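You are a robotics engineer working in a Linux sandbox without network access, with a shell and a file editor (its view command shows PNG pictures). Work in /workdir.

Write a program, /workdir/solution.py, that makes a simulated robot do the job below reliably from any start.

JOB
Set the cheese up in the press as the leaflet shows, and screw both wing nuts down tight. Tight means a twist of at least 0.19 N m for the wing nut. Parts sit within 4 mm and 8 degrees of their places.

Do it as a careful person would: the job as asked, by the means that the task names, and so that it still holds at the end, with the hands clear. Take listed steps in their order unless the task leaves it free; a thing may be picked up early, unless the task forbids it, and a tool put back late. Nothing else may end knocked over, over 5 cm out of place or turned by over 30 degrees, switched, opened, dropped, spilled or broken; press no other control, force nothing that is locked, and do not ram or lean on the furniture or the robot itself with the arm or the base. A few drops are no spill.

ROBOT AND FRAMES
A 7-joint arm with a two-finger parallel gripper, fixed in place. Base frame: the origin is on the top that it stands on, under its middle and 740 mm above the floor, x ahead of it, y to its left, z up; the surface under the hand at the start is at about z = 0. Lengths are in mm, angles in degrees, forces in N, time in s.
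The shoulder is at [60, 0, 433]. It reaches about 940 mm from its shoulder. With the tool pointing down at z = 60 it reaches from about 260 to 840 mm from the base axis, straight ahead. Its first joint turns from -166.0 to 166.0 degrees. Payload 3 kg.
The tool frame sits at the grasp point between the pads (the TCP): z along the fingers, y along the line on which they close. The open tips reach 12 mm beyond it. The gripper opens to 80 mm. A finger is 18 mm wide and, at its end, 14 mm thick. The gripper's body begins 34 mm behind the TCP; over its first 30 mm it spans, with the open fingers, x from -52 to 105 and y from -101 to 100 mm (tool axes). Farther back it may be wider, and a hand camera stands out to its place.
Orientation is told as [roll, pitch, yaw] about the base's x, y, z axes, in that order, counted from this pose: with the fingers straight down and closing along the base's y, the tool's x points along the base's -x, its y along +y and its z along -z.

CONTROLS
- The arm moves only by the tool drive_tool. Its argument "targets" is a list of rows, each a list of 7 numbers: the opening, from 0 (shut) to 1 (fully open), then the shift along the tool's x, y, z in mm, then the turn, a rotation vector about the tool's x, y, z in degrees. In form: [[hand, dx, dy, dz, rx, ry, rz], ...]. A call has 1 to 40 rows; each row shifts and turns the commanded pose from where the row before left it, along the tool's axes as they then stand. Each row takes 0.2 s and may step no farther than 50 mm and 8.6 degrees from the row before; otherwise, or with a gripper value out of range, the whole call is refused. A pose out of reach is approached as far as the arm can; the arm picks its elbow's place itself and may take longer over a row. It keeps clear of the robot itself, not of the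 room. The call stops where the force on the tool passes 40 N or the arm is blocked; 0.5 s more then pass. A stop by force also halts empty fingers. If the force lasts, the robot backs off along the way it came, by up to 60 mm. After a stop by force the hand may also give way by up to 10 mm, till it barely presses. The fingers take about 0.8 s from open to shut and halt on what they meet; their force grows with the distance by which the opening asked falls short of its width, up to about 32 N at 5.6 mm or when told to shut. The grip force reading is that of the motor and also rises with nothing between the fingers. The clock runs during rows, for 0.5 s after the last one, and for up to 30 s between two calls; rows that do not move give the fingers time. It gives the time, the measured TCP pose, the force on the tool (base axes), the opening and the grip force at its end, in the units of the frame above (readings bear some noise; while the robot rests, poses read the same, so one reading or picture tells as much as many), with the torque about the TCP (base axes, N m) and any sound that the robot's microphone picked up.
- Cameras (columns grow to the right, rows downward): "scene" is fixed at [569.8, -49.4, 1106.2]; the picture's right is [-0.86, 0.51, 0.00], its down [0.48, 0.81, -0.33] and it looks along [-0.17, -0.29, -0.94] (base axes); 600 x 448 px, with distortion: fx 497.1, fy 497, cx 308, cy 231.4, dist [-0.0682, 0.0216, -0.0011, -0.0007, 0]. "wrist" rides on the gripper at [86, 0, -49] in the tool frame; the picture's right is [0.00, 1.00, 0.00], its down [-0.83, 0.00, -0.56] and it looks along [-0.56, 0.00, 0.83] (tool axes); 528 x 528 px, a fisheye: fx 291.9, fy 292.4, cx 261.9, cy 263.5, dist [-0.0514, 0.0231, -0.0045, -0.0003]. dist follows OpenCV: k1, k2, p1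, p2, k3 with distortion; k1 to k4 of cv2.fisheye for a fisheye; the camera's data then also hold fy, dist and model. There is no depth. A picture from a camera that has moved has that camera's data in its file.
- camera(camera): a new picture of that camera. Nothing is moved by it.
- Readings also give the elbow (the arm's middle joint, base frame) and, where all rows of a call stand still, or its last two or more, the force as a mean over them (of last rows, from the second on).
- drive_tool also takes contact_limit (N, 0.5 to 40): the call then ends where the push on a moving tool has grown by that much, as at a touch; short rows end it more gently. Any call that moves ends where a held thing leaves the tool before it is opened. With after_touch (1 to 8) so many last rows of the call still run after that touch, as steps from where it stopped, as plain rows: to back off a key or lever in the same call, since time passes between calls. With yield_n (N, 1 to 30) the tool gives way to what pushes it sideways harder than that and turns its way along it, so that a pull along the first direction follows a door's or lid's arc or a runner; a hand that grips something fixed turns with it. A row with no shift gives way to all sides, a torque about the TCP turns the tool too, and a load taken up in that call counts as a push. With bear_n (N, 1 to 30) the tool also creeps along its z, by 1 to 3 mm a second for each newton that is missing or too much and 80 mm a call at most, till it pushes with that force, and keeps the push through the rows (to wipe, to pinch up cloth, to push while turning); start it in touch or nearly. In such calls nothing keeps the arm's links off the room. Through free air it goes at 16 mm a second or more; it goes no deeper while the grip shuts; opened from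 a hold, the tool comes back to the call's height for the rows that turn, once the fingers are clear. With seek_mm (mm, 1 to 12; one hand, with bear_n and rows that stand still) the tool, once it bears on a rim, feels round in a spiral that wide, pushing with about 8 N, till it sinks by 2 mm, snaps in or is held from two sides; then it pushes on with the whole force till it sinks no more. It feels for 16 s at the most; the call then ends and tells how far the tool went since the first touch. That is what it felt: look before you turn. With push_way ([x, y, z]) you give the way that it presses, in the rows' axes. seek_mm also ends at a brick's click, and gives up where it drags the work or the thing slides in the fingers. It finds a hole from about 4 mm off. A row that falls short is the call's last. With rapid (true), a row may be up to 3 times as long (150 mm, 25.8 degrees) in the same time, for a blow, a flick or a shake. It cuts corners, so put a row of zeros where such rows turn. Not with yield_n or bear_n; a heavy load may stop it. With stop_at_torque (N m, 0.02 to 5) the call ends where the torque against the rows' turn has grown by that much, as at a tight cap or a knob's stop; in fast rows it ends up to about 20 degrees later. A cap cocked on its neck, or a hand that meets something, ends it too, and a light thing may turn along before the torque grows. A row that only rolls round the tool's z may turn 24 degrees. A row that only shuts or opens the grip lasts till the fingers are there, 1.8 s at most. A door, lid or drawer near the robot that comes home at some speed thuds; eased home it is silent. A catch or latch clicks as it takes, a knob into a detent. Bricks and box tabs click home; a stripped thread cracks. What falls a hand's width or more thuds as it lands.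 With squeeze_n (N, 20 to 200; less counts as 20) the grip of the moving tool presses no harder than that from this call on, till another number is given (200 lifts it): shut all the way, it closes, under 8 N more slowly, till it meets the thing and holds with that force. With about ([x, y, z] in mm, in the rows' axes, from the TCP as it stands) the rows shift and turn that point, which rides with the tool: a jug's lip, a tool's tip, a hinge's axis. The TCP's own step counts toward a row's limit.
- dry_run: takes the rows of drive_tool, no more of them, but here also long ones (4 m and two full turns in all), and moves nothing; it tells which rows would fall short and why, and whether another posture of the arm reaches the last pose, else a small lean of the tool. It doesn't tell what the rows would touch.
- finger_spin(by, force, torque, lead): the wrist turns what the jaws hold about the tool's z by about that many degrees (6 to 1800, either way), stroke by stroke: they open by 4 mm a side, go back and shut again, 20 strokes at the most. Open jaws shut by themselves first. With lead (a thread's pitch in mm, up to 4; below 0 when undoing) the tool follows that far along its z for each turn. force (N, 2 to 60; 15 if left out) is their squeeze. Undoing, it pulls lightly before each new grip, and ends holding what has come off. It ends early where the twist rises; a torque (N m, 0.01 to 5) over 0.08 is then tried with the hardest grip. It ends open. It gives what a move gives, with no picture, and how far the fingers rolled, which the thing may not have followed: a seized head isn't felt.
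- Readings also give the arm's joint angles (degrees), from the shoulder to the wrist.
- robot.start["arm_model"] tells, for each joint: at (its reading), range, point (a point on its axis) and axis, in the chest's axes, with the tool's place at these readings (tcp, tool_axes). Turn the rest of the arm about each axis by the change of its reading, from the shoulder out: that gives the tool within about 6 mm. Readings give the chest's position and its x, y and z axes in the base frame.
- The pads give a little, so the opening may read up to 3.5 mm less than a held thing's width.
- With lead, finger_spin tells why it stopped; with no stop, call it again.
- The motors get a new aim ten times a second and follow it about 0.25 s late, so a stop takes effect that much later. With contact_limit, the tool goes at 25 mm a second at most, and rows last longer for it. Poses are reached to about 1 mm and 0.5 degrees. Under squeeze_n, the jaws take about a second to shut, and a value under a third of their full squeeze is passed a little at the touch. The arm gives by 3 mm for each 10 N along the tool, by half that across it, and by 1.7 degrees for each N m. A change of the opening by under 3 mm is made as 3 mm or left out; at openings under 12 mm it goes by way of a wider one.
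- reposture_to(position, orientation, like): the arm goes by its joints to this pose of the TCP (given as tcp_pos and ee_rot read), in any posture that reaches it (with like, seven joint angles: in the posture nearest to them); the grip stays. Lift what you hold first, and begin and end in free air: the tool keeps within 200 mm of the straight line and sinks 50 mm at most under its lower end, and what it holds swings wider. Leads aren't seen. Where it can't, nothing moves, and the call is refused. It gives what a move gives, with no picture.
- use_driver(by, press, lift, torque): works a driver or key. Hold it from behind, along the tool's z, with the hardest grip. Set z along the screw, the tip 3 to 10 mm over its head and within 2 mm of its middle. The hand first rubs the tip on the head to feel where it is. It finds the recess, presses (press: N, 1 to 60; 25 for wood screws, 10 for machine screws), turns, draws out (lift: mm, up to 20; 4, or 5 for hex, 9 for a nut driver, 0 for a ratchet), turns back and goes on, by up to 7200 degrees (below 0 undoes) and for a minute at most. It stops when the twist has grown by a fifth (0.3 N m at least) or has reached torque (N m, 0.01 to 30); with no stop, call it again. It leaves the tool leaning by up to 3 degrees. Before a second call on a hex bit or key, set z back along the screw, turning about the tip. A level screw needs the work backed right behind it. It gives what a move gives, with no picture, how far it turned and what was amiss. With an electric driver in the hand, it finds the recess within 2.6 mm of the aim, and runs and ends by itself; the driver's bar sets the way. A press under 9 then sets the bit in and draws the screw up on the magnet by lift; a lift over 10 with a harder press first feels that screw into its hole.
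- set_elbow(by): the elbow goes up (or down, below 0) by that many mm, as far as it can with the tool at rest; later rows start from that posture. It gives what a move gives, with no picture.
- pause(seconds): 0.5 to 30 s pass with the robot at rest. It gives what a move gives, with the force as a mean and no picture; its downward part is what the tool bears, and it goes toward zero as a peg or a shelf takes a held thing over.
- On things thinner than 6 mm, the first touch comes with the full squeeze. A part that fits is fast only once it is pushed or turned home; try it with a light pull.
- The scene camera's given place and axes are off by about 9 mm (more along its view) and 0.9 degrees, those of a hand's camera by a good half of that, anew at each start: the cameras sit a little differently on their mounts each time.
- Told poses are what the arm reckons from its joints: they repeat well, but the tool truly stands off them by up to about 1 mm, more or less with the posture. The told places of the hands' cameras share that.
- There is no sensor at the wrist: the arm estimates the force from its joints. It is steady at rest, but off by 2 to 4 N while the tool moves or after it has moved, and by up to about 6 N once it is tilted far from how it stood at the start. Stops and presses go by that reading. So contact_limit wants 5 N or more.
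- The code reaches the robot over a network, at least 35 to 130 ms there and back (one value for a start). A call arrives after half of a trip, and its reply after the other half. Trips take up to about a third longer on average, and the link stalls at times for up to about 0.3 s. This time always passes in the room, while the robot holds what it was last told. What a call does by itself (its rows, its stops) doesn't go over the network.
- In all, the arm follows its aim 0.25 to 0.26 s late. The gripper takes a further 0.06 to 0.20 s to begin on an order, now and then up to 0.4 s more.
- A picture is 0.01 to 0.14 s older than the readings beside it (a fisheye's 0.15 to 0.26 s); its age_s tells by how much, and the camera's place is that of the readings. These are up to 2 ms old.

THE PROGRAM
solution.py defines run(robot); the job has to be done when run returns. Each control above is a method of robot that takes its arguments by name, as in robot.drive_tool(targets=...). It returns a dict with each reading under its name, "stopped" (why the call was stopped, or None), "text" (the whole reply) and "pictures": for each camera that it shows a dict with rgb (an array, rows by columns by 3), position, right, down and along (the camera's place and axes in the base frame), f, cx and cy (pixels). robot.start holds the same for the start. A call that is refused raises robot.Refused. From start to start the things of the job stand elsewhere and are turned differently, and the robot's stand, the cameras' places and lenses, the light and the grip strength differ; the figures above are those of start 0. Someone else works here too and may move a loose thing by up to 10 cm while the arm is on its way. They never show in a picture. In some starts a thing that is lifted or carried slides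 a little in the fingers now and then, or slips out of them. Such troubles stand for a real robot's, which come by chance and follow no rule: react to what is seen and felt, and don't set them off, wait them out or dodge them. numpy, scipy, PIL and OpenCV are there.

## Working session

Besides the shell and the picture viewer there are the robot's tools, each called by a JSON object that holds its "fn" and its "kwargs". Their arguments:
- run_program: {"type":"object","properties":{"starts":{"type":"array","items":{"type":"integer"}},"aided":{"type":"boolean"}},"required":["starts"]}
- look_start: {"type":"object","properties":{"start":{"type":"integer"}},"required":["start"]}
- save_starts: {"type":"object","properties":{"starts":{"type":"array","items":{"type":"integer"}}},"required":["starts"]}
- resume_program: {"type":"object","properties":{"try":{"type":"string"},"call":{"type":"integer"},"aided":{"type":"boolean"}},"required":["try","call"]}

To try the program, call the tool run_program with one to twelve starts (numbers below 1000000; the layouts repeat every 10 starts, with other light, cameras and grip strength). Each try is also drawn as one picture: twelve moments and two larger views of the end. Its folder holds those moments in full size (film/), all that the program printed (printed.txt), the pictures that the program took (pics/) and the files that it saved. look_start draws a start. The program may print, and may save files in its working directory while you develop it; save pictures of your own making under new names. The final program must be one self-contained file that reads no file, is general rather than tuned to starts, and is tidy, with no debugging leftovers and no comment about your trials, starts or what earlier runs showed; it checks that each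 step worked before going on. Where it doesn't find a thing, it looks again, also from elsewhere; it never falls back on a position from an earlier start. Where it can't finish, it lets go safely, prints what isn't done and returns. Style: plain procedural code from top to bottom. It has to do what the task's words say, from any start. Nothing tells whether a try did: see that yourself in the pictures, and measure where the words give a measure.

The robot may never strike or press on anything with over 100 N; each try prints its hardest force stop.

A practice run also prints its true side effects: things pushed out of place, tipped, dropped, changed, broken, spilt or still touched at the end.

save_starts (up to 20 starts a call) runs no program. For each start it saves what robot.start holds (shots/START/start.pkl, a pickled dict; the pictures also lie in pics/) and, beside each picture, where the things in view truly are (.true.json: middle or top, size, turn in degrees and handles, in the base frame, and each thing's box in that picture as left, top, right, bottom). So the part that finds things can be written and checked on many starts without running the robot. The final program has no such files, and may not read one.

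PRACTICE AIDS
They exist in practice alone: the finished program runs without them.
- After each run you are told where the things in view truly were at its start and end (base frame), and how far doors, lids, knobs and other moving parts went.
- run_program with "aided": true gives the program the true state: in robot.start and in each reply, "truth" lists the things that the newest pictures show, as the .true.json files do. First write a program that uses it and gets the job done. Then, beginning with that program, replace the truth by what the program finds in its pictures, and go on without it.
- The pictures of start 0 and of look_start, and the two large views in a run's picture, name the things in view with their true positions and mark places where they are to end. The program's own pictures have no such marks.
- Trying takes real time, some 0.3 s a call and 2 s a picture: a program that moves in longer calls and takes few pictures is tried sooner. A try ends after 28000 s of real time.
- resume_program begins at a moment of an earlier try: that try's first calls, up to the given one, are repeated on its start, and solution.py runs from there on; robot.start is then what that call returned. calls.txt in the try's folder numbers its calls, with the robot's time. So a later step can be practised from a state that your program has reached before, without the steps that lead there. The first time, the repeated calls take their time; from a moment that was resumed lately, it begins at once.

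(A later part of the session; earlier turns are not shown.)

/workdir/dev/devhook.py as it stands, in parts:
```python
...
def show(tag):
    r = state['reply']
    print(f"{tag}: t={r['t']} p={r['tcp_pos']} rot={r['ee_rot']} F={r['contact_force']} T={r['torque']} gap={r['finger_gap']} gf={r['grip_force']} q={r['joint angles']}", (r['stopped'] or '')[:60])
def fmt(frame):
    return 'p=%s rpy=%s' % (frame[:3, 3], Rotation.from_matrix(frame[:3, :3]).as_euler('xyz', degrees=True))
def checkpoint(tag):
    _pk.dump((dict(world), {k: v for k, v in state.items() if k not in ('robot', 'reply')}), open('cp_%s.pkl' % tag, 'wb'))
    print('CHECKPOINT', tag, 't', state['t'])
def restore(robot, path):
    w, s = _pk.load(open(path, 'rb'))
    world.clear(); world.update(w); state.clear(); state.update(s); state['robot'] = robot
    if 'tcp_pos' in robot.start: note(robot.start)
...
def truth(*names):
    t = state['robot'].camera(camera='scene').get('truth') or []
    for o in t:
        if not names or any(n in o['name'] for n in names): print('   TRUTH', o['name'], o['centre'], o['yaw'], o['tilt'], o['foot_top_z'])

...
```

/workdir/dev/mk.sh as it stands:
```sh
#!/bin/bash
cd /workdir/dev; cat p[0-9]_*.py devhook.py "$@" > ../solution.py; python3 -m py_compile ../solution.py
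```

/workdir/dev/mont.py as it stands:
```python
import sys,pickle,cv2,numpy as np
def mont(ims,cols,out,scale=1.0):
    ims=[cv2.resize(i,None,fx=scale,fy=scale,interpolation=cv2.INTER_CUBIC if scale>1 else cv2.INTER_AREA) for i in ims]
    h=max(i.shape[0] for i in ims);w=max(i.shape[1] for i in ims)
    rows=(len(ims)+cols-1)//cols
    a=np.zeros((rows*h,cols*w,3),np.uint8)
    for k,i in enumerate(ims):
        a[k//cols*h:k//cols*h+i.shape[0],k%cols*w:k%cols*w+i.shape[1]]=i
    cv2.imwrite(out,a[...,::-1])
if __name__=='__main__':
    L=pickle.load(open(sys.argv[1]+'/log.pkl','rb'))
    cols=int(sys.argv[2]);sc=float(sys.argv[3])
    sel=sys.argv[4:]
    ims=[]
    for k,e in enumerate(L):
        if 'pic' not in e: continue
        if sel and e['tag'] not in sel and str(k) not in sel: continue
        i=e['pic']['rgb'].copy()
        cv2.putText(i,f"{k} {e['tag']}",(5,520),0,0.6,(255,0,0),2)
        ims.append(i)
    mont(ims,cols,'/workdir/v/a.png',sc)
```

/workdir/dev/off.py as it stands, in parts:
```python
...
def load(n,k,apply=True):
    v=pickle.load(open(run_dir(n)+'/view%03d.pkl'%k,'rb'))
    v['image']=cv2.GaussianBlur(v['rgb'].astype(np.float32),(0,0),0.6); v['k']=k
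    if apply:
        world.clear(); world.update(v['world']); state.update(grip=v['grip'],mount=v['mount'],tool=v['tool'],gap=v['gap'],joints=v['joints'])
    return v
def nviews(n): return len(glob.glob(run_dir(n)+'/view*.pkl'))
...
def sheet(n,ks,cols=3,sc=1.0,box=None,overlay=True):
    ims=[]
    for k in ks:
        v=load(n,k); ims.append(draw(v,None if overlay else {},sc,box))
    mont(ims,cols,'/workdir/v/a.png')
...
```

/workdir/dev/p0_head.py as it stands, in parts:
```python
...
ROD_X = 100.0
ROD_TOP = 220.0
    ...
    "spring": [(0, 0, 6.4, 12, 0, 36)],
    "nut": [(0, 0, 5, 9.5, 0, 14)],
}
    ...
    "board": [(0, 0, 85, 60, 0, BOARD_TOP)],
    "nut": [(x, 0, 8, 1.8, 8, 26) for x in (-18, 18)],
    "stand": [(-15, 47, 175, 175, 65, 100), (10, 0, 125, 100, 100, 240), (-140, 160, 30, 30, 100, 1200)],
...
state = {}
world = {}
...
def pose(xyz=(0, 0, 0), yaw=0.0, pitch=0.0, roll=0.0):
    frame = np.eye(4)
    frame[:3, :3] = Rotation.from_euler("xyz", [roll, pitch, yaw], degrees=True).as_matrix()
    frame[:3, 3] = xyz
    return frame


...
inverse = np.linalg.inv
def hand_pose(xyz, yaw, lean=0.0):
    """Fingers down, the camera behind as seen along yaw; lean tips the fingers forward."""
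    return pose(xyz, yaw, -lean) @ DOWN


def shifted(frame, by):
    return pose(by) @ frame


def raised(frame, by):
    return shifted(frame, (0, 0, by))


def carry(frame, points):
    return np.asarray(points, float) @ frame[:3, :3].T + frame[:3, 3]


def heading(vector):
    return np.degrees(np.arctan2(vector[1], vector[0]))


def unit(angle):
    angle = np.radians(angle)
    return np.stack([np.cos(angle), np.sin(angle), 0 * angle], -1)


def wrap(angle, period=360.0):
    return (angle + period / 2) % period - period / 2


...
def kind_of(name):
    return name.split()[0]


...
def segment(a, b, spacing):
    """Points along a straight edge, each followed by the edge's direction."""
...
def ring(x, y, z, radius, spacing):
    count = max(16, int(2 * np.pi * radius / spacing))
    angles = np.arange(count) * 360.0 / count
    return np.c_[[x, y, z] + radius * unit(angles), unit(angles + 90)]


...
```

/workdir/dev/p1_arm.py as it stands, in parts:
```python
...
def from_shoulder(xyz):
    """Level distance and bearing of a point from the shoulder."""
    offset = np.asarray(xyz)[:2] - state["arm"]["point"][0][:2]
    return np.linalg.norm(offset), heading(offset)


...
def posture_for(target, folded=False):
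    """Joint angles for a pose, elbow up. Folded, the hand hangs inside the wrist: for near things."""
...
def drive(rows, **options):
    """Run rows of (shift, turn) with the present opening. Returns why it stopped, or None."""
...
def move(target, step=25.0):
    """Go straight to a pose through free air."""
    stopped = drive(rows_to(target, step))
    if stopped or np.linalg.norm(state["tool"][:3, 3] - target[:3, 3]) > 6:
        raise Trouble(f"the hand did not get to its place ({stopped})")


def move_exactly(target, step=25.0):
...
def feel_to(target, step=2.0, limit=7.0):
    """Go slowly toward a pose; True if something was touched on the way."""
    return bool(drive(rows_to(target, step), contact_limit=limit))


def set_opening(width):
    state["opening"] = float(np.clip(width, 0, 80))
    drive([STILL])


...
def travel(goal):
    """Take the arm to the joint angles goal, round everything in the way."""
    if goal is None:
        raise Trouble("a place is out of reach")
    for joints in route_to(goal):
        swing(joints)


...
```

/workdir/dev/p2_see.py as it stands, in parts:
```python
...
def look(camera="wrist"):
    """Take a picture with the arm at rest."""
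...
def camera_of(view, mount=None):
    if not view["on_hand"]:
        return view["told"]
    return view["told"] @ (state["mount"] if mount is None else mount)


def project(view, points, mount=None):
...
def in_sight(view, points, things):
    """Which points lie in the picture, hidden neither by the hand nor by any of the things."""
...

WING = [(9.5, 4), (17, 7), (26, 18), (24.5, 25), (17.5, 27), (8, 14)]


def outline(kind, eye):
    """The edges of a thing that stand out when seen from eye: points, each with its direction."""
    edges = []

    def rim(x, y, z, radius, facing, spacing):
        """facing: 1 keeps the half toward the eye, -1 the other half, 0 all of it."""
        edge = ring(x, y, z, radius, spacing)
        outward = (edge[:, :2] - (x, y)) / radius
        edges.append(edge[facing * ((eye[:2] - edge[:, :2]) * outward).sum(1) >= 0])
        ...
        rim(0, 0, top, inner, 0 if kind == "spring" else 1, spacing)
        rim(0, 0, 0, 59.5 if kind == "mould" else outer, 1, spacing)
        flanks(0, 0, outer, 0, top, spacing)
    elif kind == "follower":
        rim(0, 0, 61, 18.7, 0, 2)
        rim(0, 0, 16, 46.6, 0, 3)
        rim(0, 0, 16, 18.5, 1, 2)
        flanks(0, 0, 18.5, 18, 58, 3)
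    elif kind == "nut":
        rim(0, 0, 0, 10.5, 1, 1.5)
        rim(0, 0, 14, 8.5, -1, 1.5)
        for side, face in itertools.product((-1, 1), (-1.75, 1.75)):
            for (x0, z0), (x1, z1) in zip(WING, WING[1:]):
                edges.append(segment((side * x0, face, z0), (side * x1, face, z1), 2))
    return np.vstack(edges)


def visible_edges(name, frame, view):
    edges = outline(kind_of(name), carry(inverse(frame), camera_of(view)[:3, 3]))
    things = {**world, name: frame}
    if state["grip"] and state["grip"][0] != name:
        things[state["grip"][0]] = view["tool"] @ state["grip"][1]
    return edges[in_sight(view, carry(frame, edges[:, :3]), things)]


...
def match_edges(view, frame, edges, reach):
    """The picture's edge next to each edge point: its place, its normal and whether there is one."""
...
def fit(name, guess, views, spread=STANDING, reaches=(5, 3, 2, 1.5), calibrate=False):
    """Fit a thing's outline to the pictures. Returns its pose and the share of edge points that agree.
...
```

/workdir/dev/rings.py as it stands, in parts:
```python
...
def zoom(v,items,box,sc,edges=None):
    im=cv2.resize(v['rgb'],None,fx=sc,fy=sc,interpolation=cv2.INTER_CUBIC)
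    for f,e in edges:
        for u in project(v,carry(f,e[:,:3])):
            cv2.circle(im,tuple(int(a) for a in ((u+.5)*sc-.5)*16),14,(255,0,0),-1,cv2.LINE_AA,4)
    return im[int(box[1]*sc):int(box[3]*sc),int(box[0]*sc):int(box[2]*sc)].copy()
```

View /workdir/v/a.png

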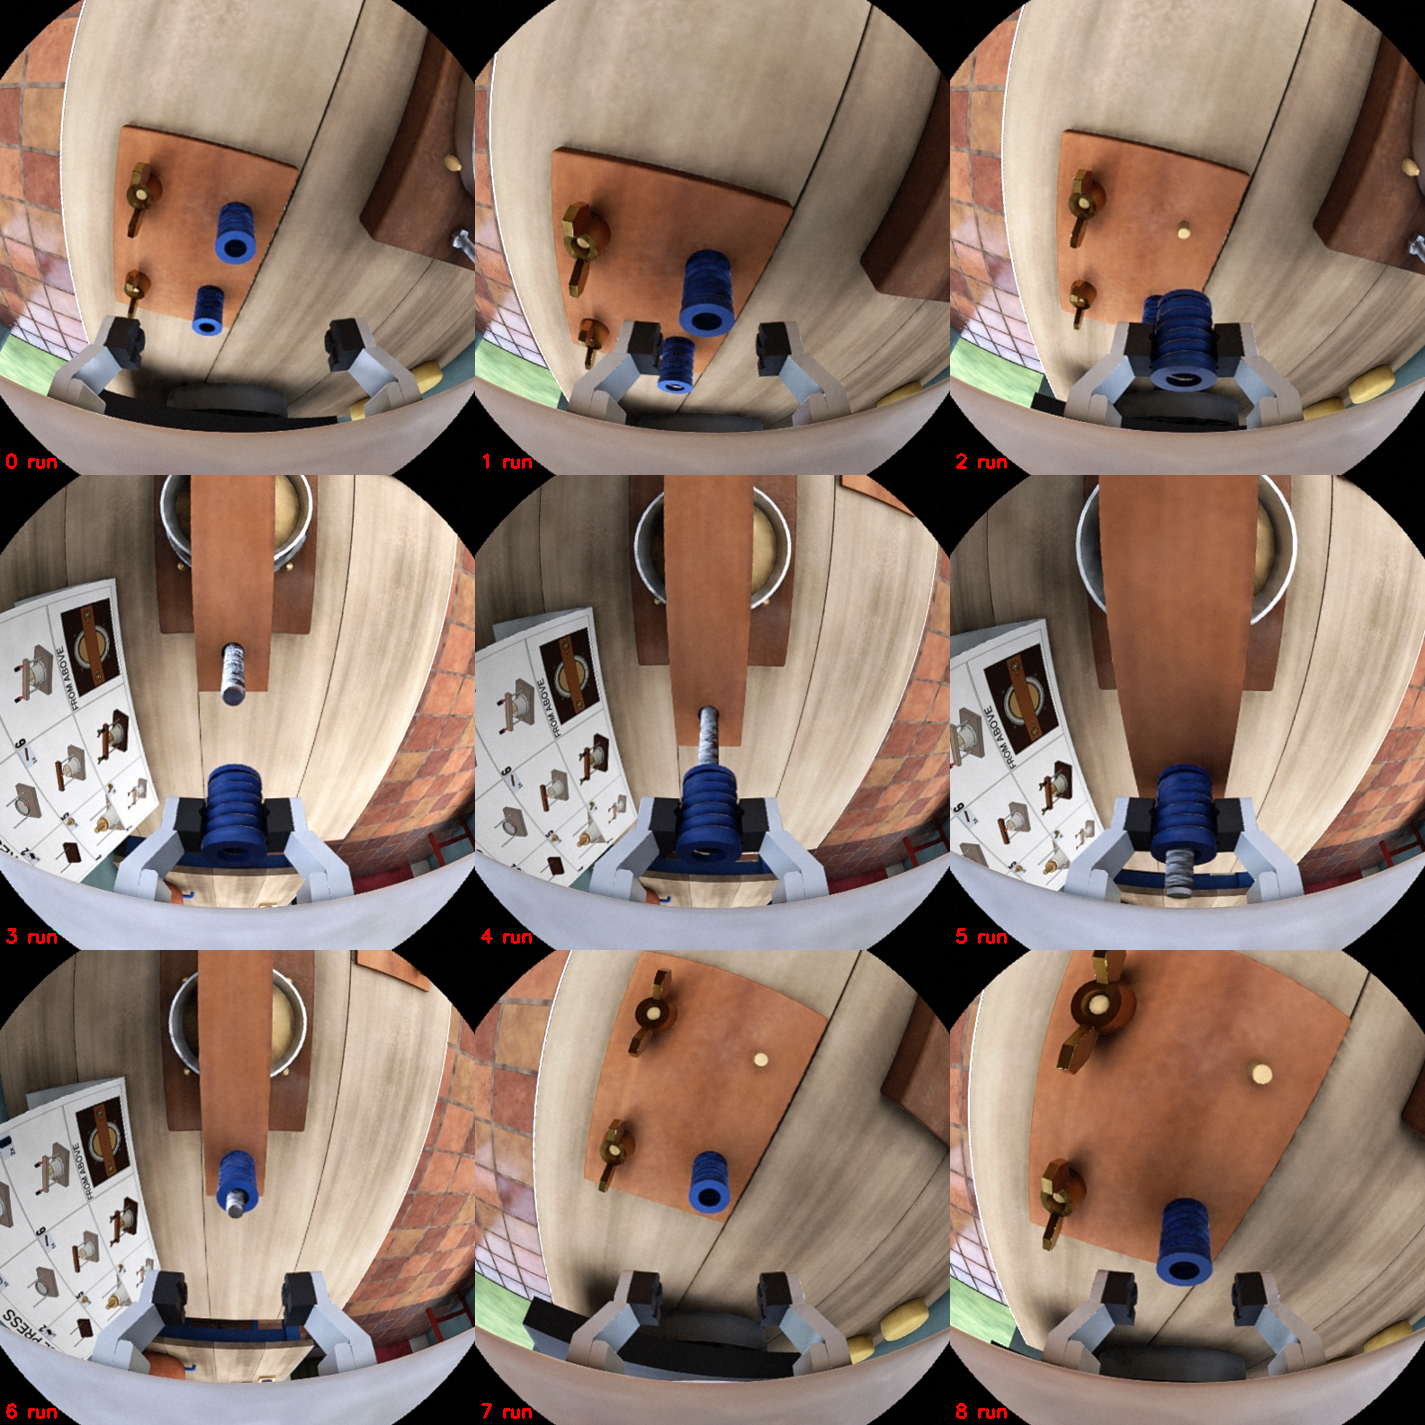

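```bash
cd /workdir/dev; python3 - <<'E'
from rings import *
ims=[]
for k,n,p in ((0,'nut 1',(392,159,10)),(1,'nut 1',(392,159,10)),(7,'nut 1',(392,159,10)),(8,'nut 1',(392,159,10)),(8,'nut 2',(302,159,10)),(1,'nut 2',(302,159,10))):
    v=load(12,k); f=pose(p,180)
    u=project(v,carry(f,[[0,0,12]]))[0].astype(int); u=np.clip(u,70,458)
    e=visible_edges(n,f,v)
    ims.append(zoom(v,{},(u[0]-70,u[1]-70,u[0]+70,u[1]+70),4,[(f,e[::1])]))
mont(ims,3,'/workdir/v/a.png')
E
```

```text
(no output)
```

View /workdir/v/a.png

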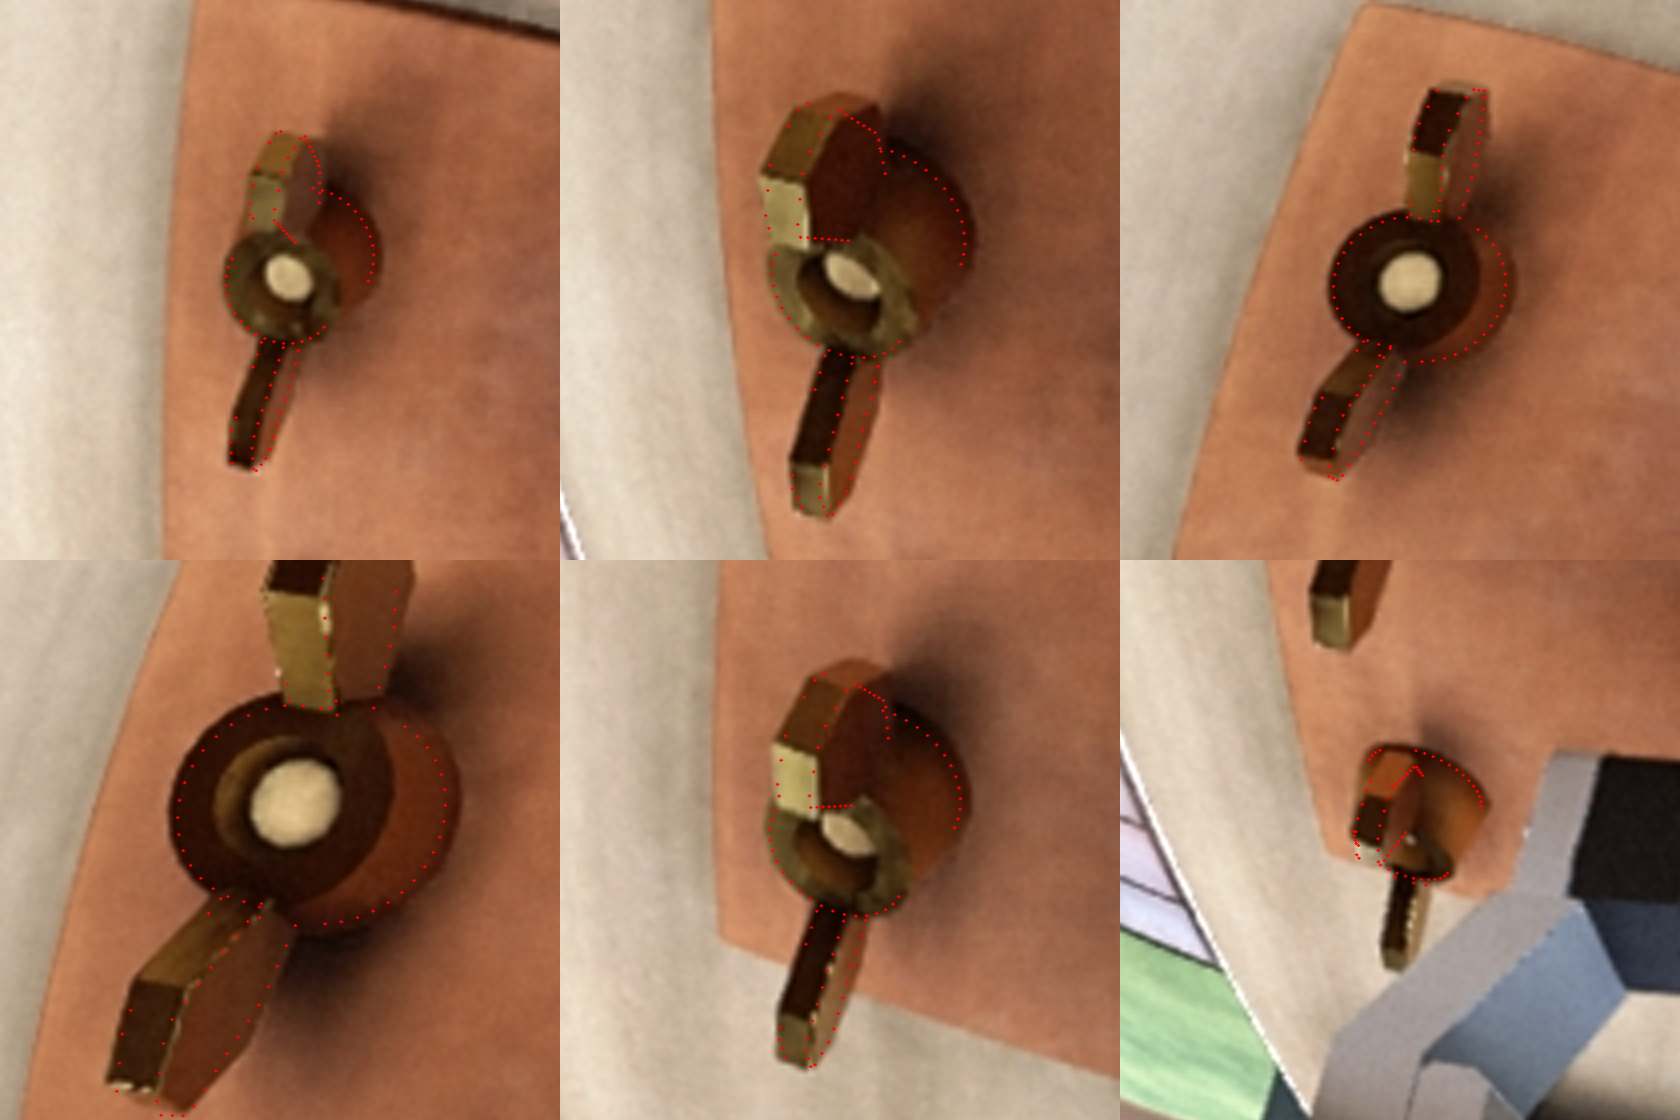

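```bash
cd /workdir/dev; python3 - <<'E'
s=open('p2_see.py').read()
old=s[s.index("WING = ["):s.index("def outline(kind, eye):")]
new='''WING = [(9.5, 2), (23, 12), (26, 21), (23, 27), (16, 27), (8, 14)]
NUT_PARTS = [np.vstack([ring(0, 0, 0, 11.2, 3), ring(0, 0, 14, 9, 3)])[:, :3]] + [
    np.array([(side * x, y, z) for x, z in WING for y in (-2.3, 2.3)]) for side in (-1, 1)]


def silhouette(parts, eye):
    """The outer contour, seen from eye, of a thing that is made of convex parts."""
    axes = np.linalg.svd(eye[None])[2]

    def flat(points):
        local = (points - eye) @ axes.T
        return (100 * local[:, 1:] / local[:, :1]).astype(np.float32)

    loops = [part[cv2.convexHull(flat(part), returnPoints=False)[:, 0]] for part in parts]
    edges = []
    for loop in loops:
        edge = np.vstack([segment(a, b, 1.2) for a, b in zip(loop, np.roll(loop, 1, 0))])
        others = [flat(other) for other in loops if other is not loop]
        edges.append(edge[[all(cv2.pointPolygonTest(other, tuple(spot), True) < -0.3 for other in others)
                           for spot in flat(edge[:, :3])]])
    return np.vstack(edges)


'''
s=s.replace(old,new)
old=s[s.index('''    elif kind == "nut":'''):s.index("    return np.vstack(edges)\n\n\ndef visible_edges")]
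s=s.replace(old,'''    elif kind == "nut":
        edges.append(silhouette(NUT_PARTS, eye))
''')
s=s.replace('''    things = {**world, name: frame}
''','''    things = {**world, name: frame}
    if kind_of(name) == "nut":
        del things[name]
''')
open('p2_see.py','w').write(s)
E
cat > nutfit.py <<'E'
from rings import *
import off
from scipy.optimize import minimize
V={k:load(12,k) for k in (0,1,7,8)}
world.pop('nut 1'); world.pop('nut 2')
def parts(p):
    W=list(zip(p[4::2],p[5::2]))
    return [np.vstack([ring(0, 0, 0, p[0], 3), ring(0, 0, p[2], p[1], 3)])[:, :3]] + [np.array([(side * x, y, z) for x, z in W for y in (-p[3], p[3])]) for side in (-1, 1)]
obs=[(0,392),(1,392),(7,392),(8,392),(0,302),(7,302),(8,302)]
p=np.array([11.2,9,14,2.3, 9.5,2, 23,12, 26,21, 23,27, 16,27, 8,14.])
P0=p.copy()
pos=np.array([[x,159,180.] for k,x in obs]); pos0=pos.copy()
def frames(pos): return [pose([a,b,10],c) for a,b,c in pos]
from scipy.spatial import cKDTree
for reach in (4,3,2.5,2,2,1.5):
    M=[]
    for (k,_),f in zip(obs,frames(pos)):
        v=V[k]; eye=carry(inverse(f),camera_of(v)[:3,3])
        e=silhouette(parts(p),eye); e=e[in_sight(v,carry(f,e[:,:3]),{})]
        s,n,ok=match_edges(v,f,e,reach); M.append((v,s[ok]))
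    def res(x):
        r=[]
        for (v,s),f in zip(M,frames(x[16:].reshape(-1,3))):
            d=np.full(len(s),1e9)
            for part in parts(x[:16]):
                h=cv2.convexHull(project(v,carry(f,part)).astype(np.float32))
                d=np.minimum(d,[-cv2.pointPolygonTest(h,(float(a),float(b)),True) for a,b in s])
            r.append(d)
        return np.concatenate(r+[(x[:16]-P0)*0.3,(x[16:]-pos0.ravel())*0.7])
    o=least_squares(res,np.r_[p,pos.ravel()],loss='cauchy',f_scale=0.7,diff_step=None,jac=lambda x:np.array([(res(x+0.05*np.eye(len(x))[i])-res(x))/0.05 for i in range(len(x))]).T,max_nfev=6)
    p=o.x[:16]; pos=o.x[16:].reshape(-1,3); print(p,(abs(o.fun)<.8).mean())
print(pos)
ims=[]
for (k,_),f in list(zip(obs,frames(pos)))[:6]:
    v=V[k]; u=project(v,carry(f,[[0,0,12]]))[0].astype(int); u=np.clip(u,70,458)
    ims.append(zoom(v,{},(u[0]-70,u[1]-70,u[0]+70,u[1]+70),3,[(f,silhouette(parts(p),carry(inverse(f),camera_of(v)[:3,3])))]))
mont(ims,3,'/workdir/v/a.png')
E
time python3 nutfit.py
```

```text
[12.18  9.41 14.11  2.24  9.26  2.42 22.56 10.5  25.81 20.41 22.52 26.98 15.01 26.48  7.75 14.19] 0.8802721088435375
[11.96  9.44 14.09  2.25  9.05  2.86 22.06  9.55 25.67 20.16 22.57 26.99 14.96 26.3   7.89 14.13] 0.9575033200531209
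[11.96  9.44 14.09  2.26  9.16  3.56 21.79  9.11 25.7  20.07 22.55 27.01 14.86 26.17  8.07 14.29] 0.958005249343832
[11.95  9.44 14.09  2.26  9.14  3.55 21.76  9.04 25.73 20.09 22.52 27.05 14.85 26.11  8.   14.21] 0.9617414248021108
[11.96  9.43 14.1   2.26  9.14  3.59 21.75  9.03 25.73 20.07 22.52 27.05 14.82 26.1   8.11 14.27] 0.9644736842105263
[11.96  9.45 14.07  2.25  9.19  3.55 21.75  9.02 25.74 20.07 22.53 27.04 14.85 26.19  8.01 14.25] 0.9721854304635762
[[392.38 158.8  180.17]
 [392.43 158.82 180.31]
 [392.26 158.88 179.98]
 [392.37 159.04 180.05]
 [302.26 158.76 180.21]
 [302.39 158.8  180.23]
 [302.68 158.93 180.31]]
real	0m7.282s
user	0m9.308s
sys	0m0.059s
```

View /workdir/v/a.png

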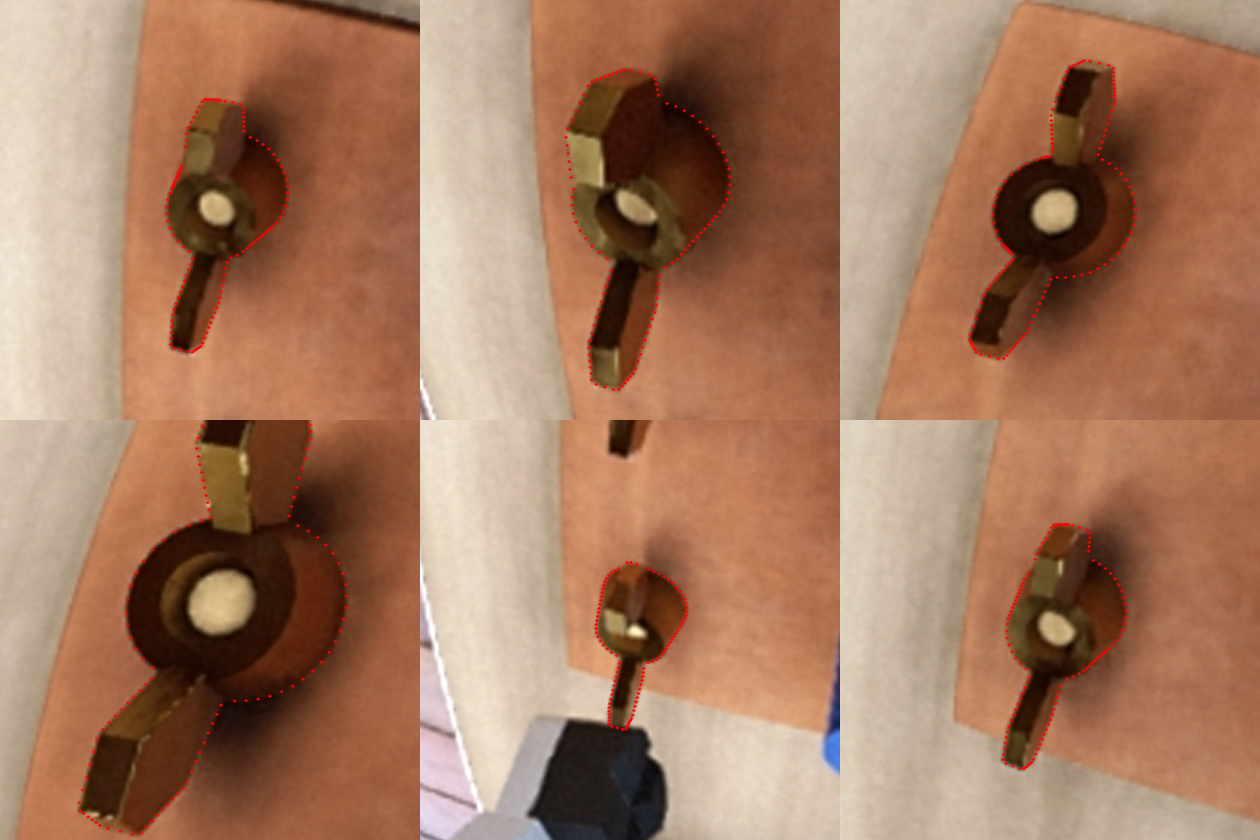

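```bash
cd /workdir/dev; python3 - <<'E'
s=open('p2_see.py').read()
s=s.replace("WING = [(9.5, 2), (23, 12), (26, 21), (23, 27), (16, 27), (8, 14)]","WING = [(9, 3.5), (21.8, 9), (25.8, 20), (22.5, 27), (15, 26.2), (8, 14)]").replace("ring(0, 0, 0, 11.2, 3), ring(0, 0, 14, 9, 3)","ring(0, 0, 0, 12, 3), ring(0, 0, 14, 9.5, 3)").replace("(-2.3, 2.3)","(-2.25, 2.25)")
open('p2_see.py','w').write(s)
s=open('p0_head.py').read()
s=s.replace('"nut": [(0, 0, 5, 9.5, 0, 14)]','"nut": [(0, 0, 5, 10.5, 0, 14)]').replace('[(x, 0, 8, 1.8, 8, 26) for x in (-18, 18)]','[(x, 0, 8, 2.3, 8, 26) for x in (-18, 18)]')
open('p0_head.py','w').write(s)
E
cat > e8.py <<'E'

def run(robot):
    restore(robot, '/workdir/runs/012_start7/cp_spring2.pkl')
    c = world['press'][:3, 3]; ax = from_shoulder(c)[1] + wrap(heading(world['press'][:3, 0]) - from_shoulder(c)[1], 180)
    name, side = 'nut 1', 1
    def grasp():
        N = world[name]; d, b = from_shoulder(N[:3, 3])
        return hand_pose(N[:3, 3] + [0, 0, 16], b + 180 + wrap(heading(N[:3, 0]) - b, 180))
    G = grasp()
    set_opening(44)
    travel(posture_for(raised(G, 70), True)); show('look'); v = look()
    world[name], s = fit(name, world[name], [v]); print(name, fmt(world[name]), s)
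    G = grasp()
    move_exactly(raised(G, 28)); show('above'); v = look()
    f, s = fit(name, world[name], [v]); print(name, fmt(f), s)
    move_exactly(G, 10); show('at'); set_opening(0); show('shut')
    state['grip'] = (name, inverse(state['tool']) @ world.pop(name))
    move(raised(G, 20), 5); move(raised(G, 80)); show('lifted')
    v = look(); f, s = fit(name, v['tool'] @ state['grip'][1], [v], (3, 1, 2, 1, 3, 3)); print('in hand', fmt(inverse(v['tool']) @ f), s, 'expected', fmt(state['grip'][1]))
    truth('nut')
    rod = c + side * ROD_X * unit(ax) + [0, 0, ROD_TOP]
    G = hand_pose(rod + [0, 0, 16], ax + 180)
    A = shifted(raised(G, 15), 35 * unit(ax + 180))
    q = posture_for(raised(A, 15)); print(q)
    travel(q); move_exactly(A); show('beside'); v = look()
    f, s = fit('press', world['press'], [v]); print('press', fmt(f), s, 'was', fmt(world['press']))
    move_exactly(raised(G, 15)); move_exactly(raised(G, 3)); show('over'); look()
    truth('nut')
    checkpoint('over')
    print(feel_to(raised(G, -6), 0.7)); show('down1'); look()
    truth('nut')
    for i in range(3):
        print(drive([[0, 0, 0, 0, 0, 15]] * 6, bear_n=5)); show('turn'); print(state['reply']['text'][:300] if i == 0 else '')
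        truth('nut')
    look()
    checkpoint('turned')
    print(drive([[0, 0, -0.7, 0, 0, 0]] * 6, contact_limit=8)); show('pull')
    truth('nut', 'base')
E
./mk.sh e8.py
```

```text
(no output)
```

{"fn": "resume_program", "kwargs": {"try": "012_start7", "call": 293, "aided": true}}

```text
start 7: the program ran to its end; ended at 409 s after 58 calls; force stops 0; side effects: cp nut0 is still touched; picture: runs/013_start7/film.png
truly, at the start (base frame, mm): press base middle [541.0, -78.0, 110.0], turned -178.0 degrees; whey pan middle [813.0, -90.0, 10.0], turned 159.0 degrees; cheese mould middle [683.0, 132.0, 43.0], turned -170.0 degrees; wooden follower middle [899.0, 144.0, 30.0], turned 180.0 degrees; press bar middle [249.0, -173.0, 12.0], turned -177.0 degrees; press spring middle [387.0, 94.0, 28.0], turned -180.0 degrees; press spring middle [307.0, 94.0, 28.0], turned -180.0 degrees; wing nut middle [392.0, 159.0, 24.0], turned -180.0 degrees; wing nut middle [302.0, 159.0, 24.0], turned -180.0 degrees; peg board middle [347.0, 124.0, 10.0], turned -180.0 degrees
truly, at the end (base frame, mm): press base middle [541.0, -78.0, 110.0], turned -178.0 degrees; whey pan middle [543.0, -76.0, 42.0], turned 149.0 degrees; cheese mould middle [542.0, -77.0, 78.0], turned 161.0 degrees; wooden follower middle [544.0, -76.0, 118.0], turned -142.0 degrees; press bar middle [542.0, -79.0, 160.0], turned 2.0 degrees; press spring middle [641.0, -74.0, 190.0], turned -13.0 degrees; press spring middle [442.0, -82.0, 190.0], turned -18.0 degrees; wing nut middle [641.0, -74.0, 230.0], turned -88.0 degrees; wing nut middle [302.0, 159.0, 24.0], turned -180.0 degrees; leaflet middle [815.0, -314.0, 133.0], turned -179.0 degrees; peg board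 middle [347.0, 124.0, 10.0], turned -180.0 degrees
85 -78.2    0.  ] rpy=[   0.      0.   -177.79]
over: t=395.1 p=[641.7, -74.5, 238.9] rot=[0.0, 0.0, -178.0] F=[1.0, -1.8, -0.2] T=[0.12, -0.02, -0.06] gap=20.4 gf=40.0 q=[-8.1, 22.0, 0.8, 119.6, -0.4, 38.5, -189.0] 
   TRUTH wing nut [640.0, -74.0, 236.0] -178.0 0 [223.0, 250.0]
   TRUTH wing nut [302.0, 159.0, 24.0] -180.0 0 [10.0, 37.0]
CHECKPOINT over t 396.2
True
down1: t=398.7 p=[642.1, -74.4, 234.0] rot=[0.0, 0.0, -178.0] F=[1.1, -0.6, 0.4] T=[-0.16, -0.01, -0.17] gap=20.4 gf=40.2 q=[-8.1, 22.6, 0.8, 119.5, -0.5, 37.9, -189.0] stopped in row 8: the force on the tool changed by as much a
   TRUTH wing nut [641.0, -74.0, 232.0] -178.0 0 [218.0, 245.0]
   TRUTH wing nut [302.0, 159.0, 24.0] -180.0 0 [10.0, 37.0]
None
turn: t=401.9 p=[641.4, -75.3, 234.0] rot=[-0.1, 0.0, 91.8] F=[-2.6, -1.7, 4.7] T=[-0.01, 0.13, 0.18] gap=20.4 gf=40.1 q=[4.9, 23.0, -12.4, 119.6, 7.9, 38.0, -104.6] 
t: 401.9
tcp_pos: [641.4, -75.3, 234.0]
ee_rot: [-0.1, 0.0, 91.8]
contact_force: [-2.6, -1.7, 4.7]
torque: [-0.01, 0.13, 0.18]
finger_gap: 20.4
grip_force: 40.1
joint angles: [4.9, 23.0, -12.4, 119.6, 7.9, 38.0, -104.6]
elbow: [259.1, -1.0, 692.1]
joints allow a turn about the tool's z of: [250.0, -
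   TRUTH wing nut [641.0, -74.0, 231.0] 92.0 0 [218.0, 245.0]
   TRUTH wing nut [302.0, 159.0, 24.0] -180.0 0 [10.0, 37.0]
None
turn: t=403.9 p=[640.3, -74.3, 233.6] rot=[0.0, 0.0, 2.0] F=[-6.1, -0.7, 5.5] T=[0.12, 0.1, 0.07] gap=20.4 gf=39.8 q=[18.5, 25.0, -26.1, 119.4, 17.1, 39.2, -20.8] 

   TRUTH wing nut [641.0, -74.0, 231.0] 2.0 0 [217.0, 244.0]
   TRUTH wing nut [302.0, 159.0, 24.0] -180.0 0 [10.0, 37.0]
None
turn: t=405.8 p=[641.2, -73.5, 233.2] rot=[0.0, 0.1, -87.9] F=[-3.6, 0.5, 5.3] T=[-0.1, -0.03, -0.09] gap=20.4 gf=39.3 q=[32.1, 29.4, -40.2, 118.4, 28.4, 42.0, 61.8] 

   TRUTH wing nut [641.0, -74.0, 230.0] -88.0 0 [217.0, 244.0]
   TRUTH wing nut [302.0, 159.0, 24.0] -180.0 0 [10.0, 37.0]
CHECKPOINT turned t 407.1
stopped in row 6: the force on the tool changed by as much as was asked; the commanded pose now lies on the row's line, as far along as the tool got
pull: t=409.2 p=[641.2, -73.6, 233.2] rot=[0.0, 0.1, -88.0] F=[1.0, -0.4, 1.6] T=[-0.08, 0.02, -0.1] gap=20.4 gf=39.8 q=[32.0, 29.4, -40.1, 118.4, 28.4, 41.9, 61.8] stopped in row 6: the force on the tool changed by as much a
   TRUTH press base [541.0, -78.0, 110.0] -178.0 0 [0.0, 220.0]
   TRUTH wing nut [641.0, -74.0, 230.0] -88.0 0 [217.0, 244.0]
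   TRUTH wing nut [302.0, 159.0, 24.0] -180.0 0 [10.0, 37.0]
```

```bash
cd /workdir/dev; cat ../runs/013*/printed.txt | grep -v "swing" | cut -c1-250 | head -24; tail -22 ../runs/013*/calls.txt; python3 -c "
from off import *
sheet(13,range(min(9,nviews(13))),4,0.8,overlay=False)"
```

```text
look: t=355.0 p=[391.5, 158.7, 95.9] rot=[0.0, 0.3, 179.9] F=[1.4, -0.7, 1.3] T=[-0.01, 0.1, 0.02] gap=44.4 gf=0.1 q=[15.6, 36.4, 16.2, 127.4, 149.8, -19.5, 57.7] 
nut 1 p=[392.48 159.06  10.  ] rpy=[   0.      0.   -179.84] 0.8017241379310345
above: t=360.4 p=[392.6, 158.7, 54.0] rot=[-0.3, 0.3, -180.0] F=[0.8, -2.7, -0.2] T=[0.34, 0.12, 0.11] gap=44.4 gf=0.1 q=[19.6, 42.4, 12.3, 124.8, 147.6, -15.3, 60.1] 
nut 1 p=[392.78 158.92  10.  ] rpy=[   0.      0.   -179.93] 0.8076923076923077
at: t=366.1 p=[392.9, 159.4, 26.1] rot=[-0.2, -0.2, 179.9] F=[1.0, -0.3, -0.1] T=[0.24, 0.2, 0.0] gap=44.4 gf=0.1 q=[21.2, 46.9, 10.7, 122.1, 146.6, -13.7, 61.3] 
shut: t=367.3 p=[392.9, 159.4, 26.0] rot=[-0.2, -0.2, 179.9] F=[1.0, -0.3, -0.2] T=[0.24, 0.19, 0.0] gap=20.4 gf=39.9 q=[21.2, 46.9, 10.7, 122.1, 146.6, -13.7, 61.3] 
lifted: t=370.1 p=[392.2, 158.3, 106.8] rot=[0.1, -0.1, -179.7] F=[-0.1, -1.6, -2.0] T=[0.35, -0.17, -0.01] gap=20.4 gf=40.2 q=[11.0, 35.6, 21.7, 128.3, 144.6, -21.9, 62.1] 
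in hand p=[-0.65  0.67 15.93] rpy=[-179.93    0.51  179.41] 0.8208955223880597 expected p=[-0.36  0.4  16.  ] rpy=[-179.8    -0.2   179.74]
   TRUTH wing nut [391.0, 158.0, 104.0] -180.0 0 [90.0, 118.0]
   TRUTH wing nut [302.0, 159.0, 24.0] -180.0 0 [10.0, 37.0]
[  -7.89   14.26   -0.    126.65   -0.     39.09 -190.08]
beside: t=385.8 p=[607.7, -76.1, 251.0] rot=[-0.2, -0.1, -178.1] F=[1.7, -0.7, 0.6] T=[0.0, 0.02, -0.15] gap=20.4 gf=40.3 q=[-8.3, 16.2, 0.3, 126.5, 0.2, 37.5, -190.0] 
press p=[542.28 -78.12   0.  ] rpy=[   0.    0. -178.] 0.9295774647887324 was p=[541.85 -78.2    0.  ] rpy=[   0.      0.   -177.79]
over: t=395.1 p=[641.7, -74.5, 238.9] rot=[0.0, 0.0, -178.0] F=[1.0, -1.8, -0.2] T=[0.12, -0.02, -0.06] gap=20.4 gf=40.0 q=[-8.1, 22.0, 0.8, 119.6, -0.4, 38.5, -189.0] 
   TRUTH wing nut [640.0, -74.0, 236.0] -178.0 0 [223.0, 250.0]
   TRUTH wing nut [302.0, 159.0, 24.0] -180.0 0 [10.0, 37.0]
CHECKPOINT over t 396.2
True
down1: t=398.7 p=[642.1, -74.4, 234.0] rot=[0.0, 0.0, -178.0] F=[1.1, -0.6, 0.4] T=[-0.16, -0.01, -0.17] gap=20.4 gf=40.2 q=[-8.1, 22.6, 0.8, 119.5, -0.5, 37.9, -189.0] stopped in row 8: the force on the tool changed by as much a
   TRUTH wing nut [641.0, -74.0, 232.0] -178.0 0 [218.0, 245.0]
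   TRUTH wing nut [302.0, 159.0, 24.0] -180.0 0 [10.0, 37.0]
None
turn: t=401.9 p=[641.4, -75.3, 234.0] rot=[-0.1, 0.0, 91.8] F=[-2.6, -1.7, 4.7] T=[-0.01, 0.13, 0.18] gap=20.4 gf=40.1 q=[4.9, 23.0, -12.4, 119.6, 7.9, 38.0, -104.6] 
t: 401.9
327 391.2 s drive_tool
328 392.0 s drive_tool
329 393.0 s drive_tool
330 394.1 s drive_tool
331 395.1 s drive_tool
332 396.2 s pause
333 396.3 s camera
334 396.4 s camera
335 398.7 s drive_tool
336 399.8 s pause
337 400.0 s camera
338 400.1 s camera
339 401.9 s drive_tool
340 402.0 s camera
341 403.9 s drive_tool
342 404.0 s camera
343 405.8 s drive_tool
344 405.9 s camera
345 407.1 s pause
346 407.2 s camera
347 409.2 s drive_tool
348 409.3 s camera
```

View /workdir/v/a.png

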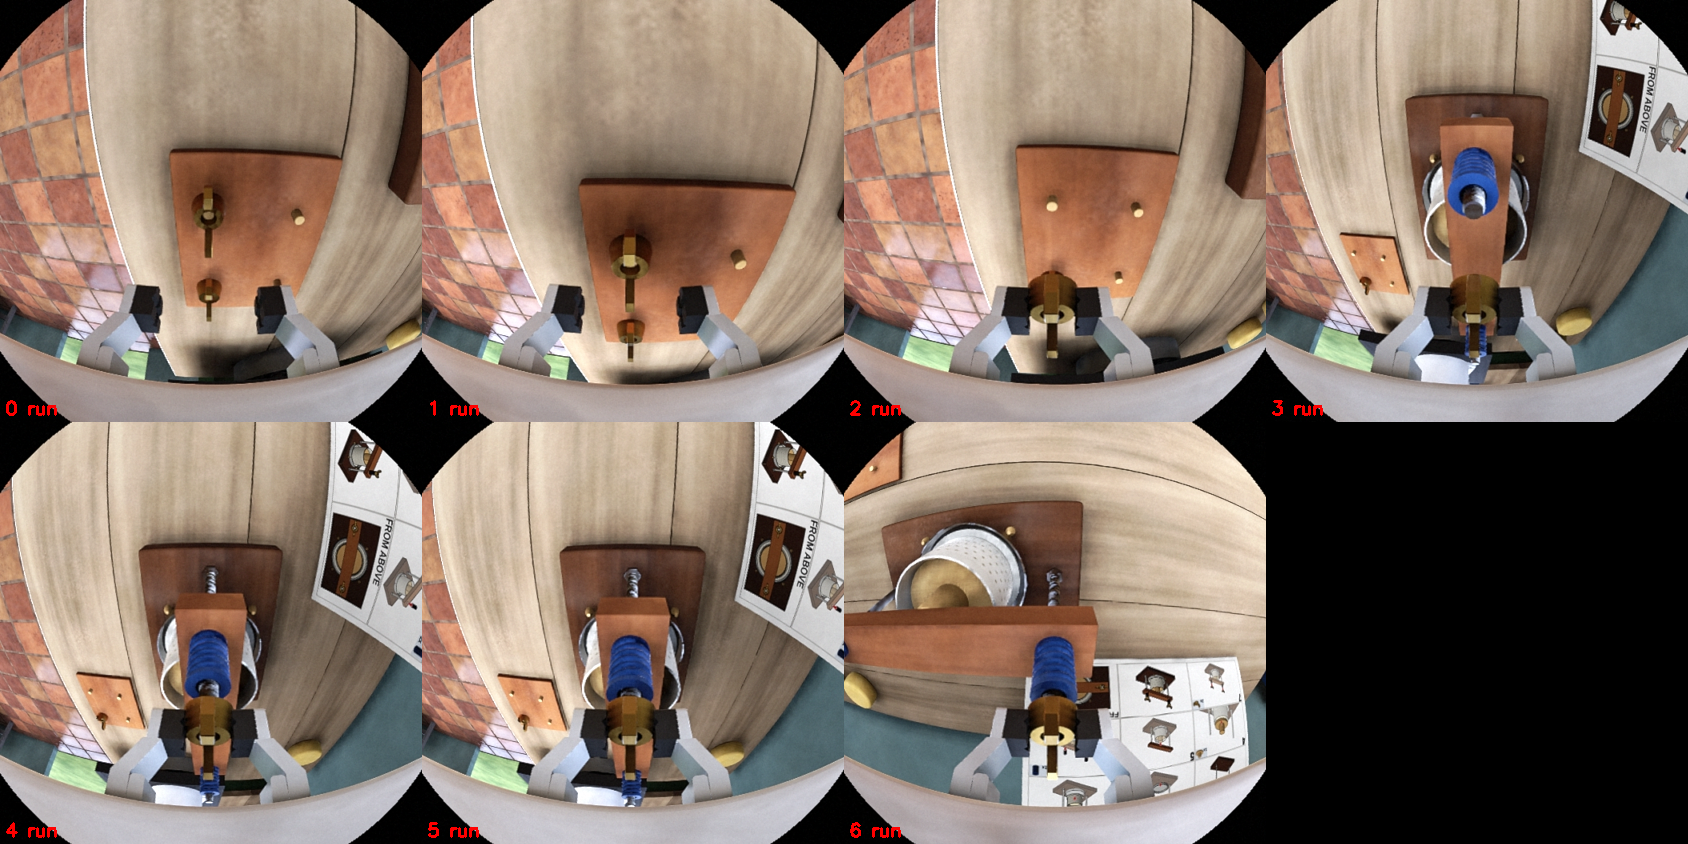

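```bash
cd /workdir/dev; cat > e9.py <<'E'

PITCH = 1.5
def stroke(nut, limit):
    """nut: dict(at=xyz of grip, yaw=hand yaw at stroke start)"""
    G = hand_pose(nut['at'], nut['yaw'])
    if state['opening'] < 60: set_opening(64)
    turn = wrap(heading(state['tool'][:3, 1]) - heading(G[:3, 1]) + 180) - 180
    if abs(wrap(turn)) > 30:
        n = int(-turn / 24) + 1
        drive([[0, 0, 0, 0, 0, turn / n]] * n)
    move_exactly(G)
    set_opening(0)
    a = state['tool']; Ta = state['torque'][2]; Fa = state['force']; gap = state['gap']
    stopped = drive([[0, 0, PITCH / 24, 0, 0, 15]] * 12, stop_at_torque=limit)
    b = state['tool']
    turned = wrap(heading(a[:3, 1]) - heading(b[:3, 1]) - 90) + 90
    print('stroke t=%.0f gap %.1f' % (state['t'], gap), a[:3, 3], Fa, '->', b[:3, 3], state['force'], 'turned %.0f Tz %.2f -> %.2f' % (turned, Ta, state['torque'][2]), state['joints'][[0, 2, 6]], (stopped or '')[:70])
    if turned > 150: nut['at'][:2] += 0.7 * ((a[:2, 3] + b[:2, 3]) / 2 - nut['at'][:2])
    nut['at'][2] -= PITCH * turned / 360
    nut['yaw'] = nut['yaw'] + wrap(-turned, 180)
    return stopped

def run(robot):
    restore(robot, '/workdir/runs/013_start7/cp_turned.pkl')
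    c = world['press'][:3, 3]; ax = from_shoulder(c)[1] + wrap(heading(world['press'][:3, 0]) - from_shoulder(c)[1], 180)
    nuts = [dict(at=np.array([641.25, -74.4, 233.0]), yaw=92.0)]
    state['grip'] = None
    for i in range(12):
        if stroke(nuts[0], 0.25): break
        if i % 4 == 3: truth('nut', 'bar', 'spring', 'base')
    set_opening(64); move(raised(state['tool'], 40))
    world['nut 1'] = pose(nuts[0]['at'] - [0, 0, 16], nuts[0]['yaw'])
    state['nuts'] = nuts
    checkpoint('nut1')
    name, side = 'nut 2', -1
    def grasp():
        N = world[name]; d, b = from_shoulder(N[:3, 3])
        return hand_pose(N[:3, 3] + [0, 0, 16], b + 180 + wrap(heading(N[:3, 0]) - b, 180))
    G = grasp()
    set_opening(44)
    travel(posture_for(raised(G, 70), True)); show('look'); v = look()
    world[name], s = fit(name, world[name], [v]); print(name, fmt(world[name]), s)
    G = grasp()
    move_exactly(raised(G, 28)); show('above')
    move_exactly(G, 10); show('at'); set_opening(0); show('shut')
    state['grip'] = (name, inverse(state['tool']) @ world.pop(name))
    move(raised(G, 20), 5); move(raised(G, 80)); show('lifted')
    v = look(); f, s = fit(name, v['tool'] @ state['grip'][1], [v], (3, 1, 2, 1, 3, 3)); print('in hand', fmt(inverse(v['tool']) @ f), s, 'expected', fmt(state['grip'][1]))
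    rod = c + side * ROD_X * unit(ax) + [0, 0, ROD_TOP]
    G = hand_pose(rod + [0, 0, 16], ax + 150)
    q = posture_for(raised(G, 45)); print(q)
    travel(q); move_exactly(raised(G, 15)); move_exactly(raised(G, 3)); show('over'); look()
    checkpoint('over')
    print(feel_to(raised(G, -6), 0.7)); show('down1')
    truth('nut')
    print(drive([[0, 0, 0, 0, 0, 15]] * 16, bear_n=5)); show('turn')
    truth('nut')
    state['grip'] = None
    nuts.append(dict(at=np.r_[rod[:2], state['tool'][2, 3]], yaw=heading(state['tool'][:3, 1]) - 90 + 180))
    for i in range(12):
        if stroke(nuts[1], 0.25): break
        if i % 4 == 3: truth('nut', 'bar', 'spring', 'base')
    checkpoint('nut2')
E
./mk.sh e9.py
```

```text
(no output)
```

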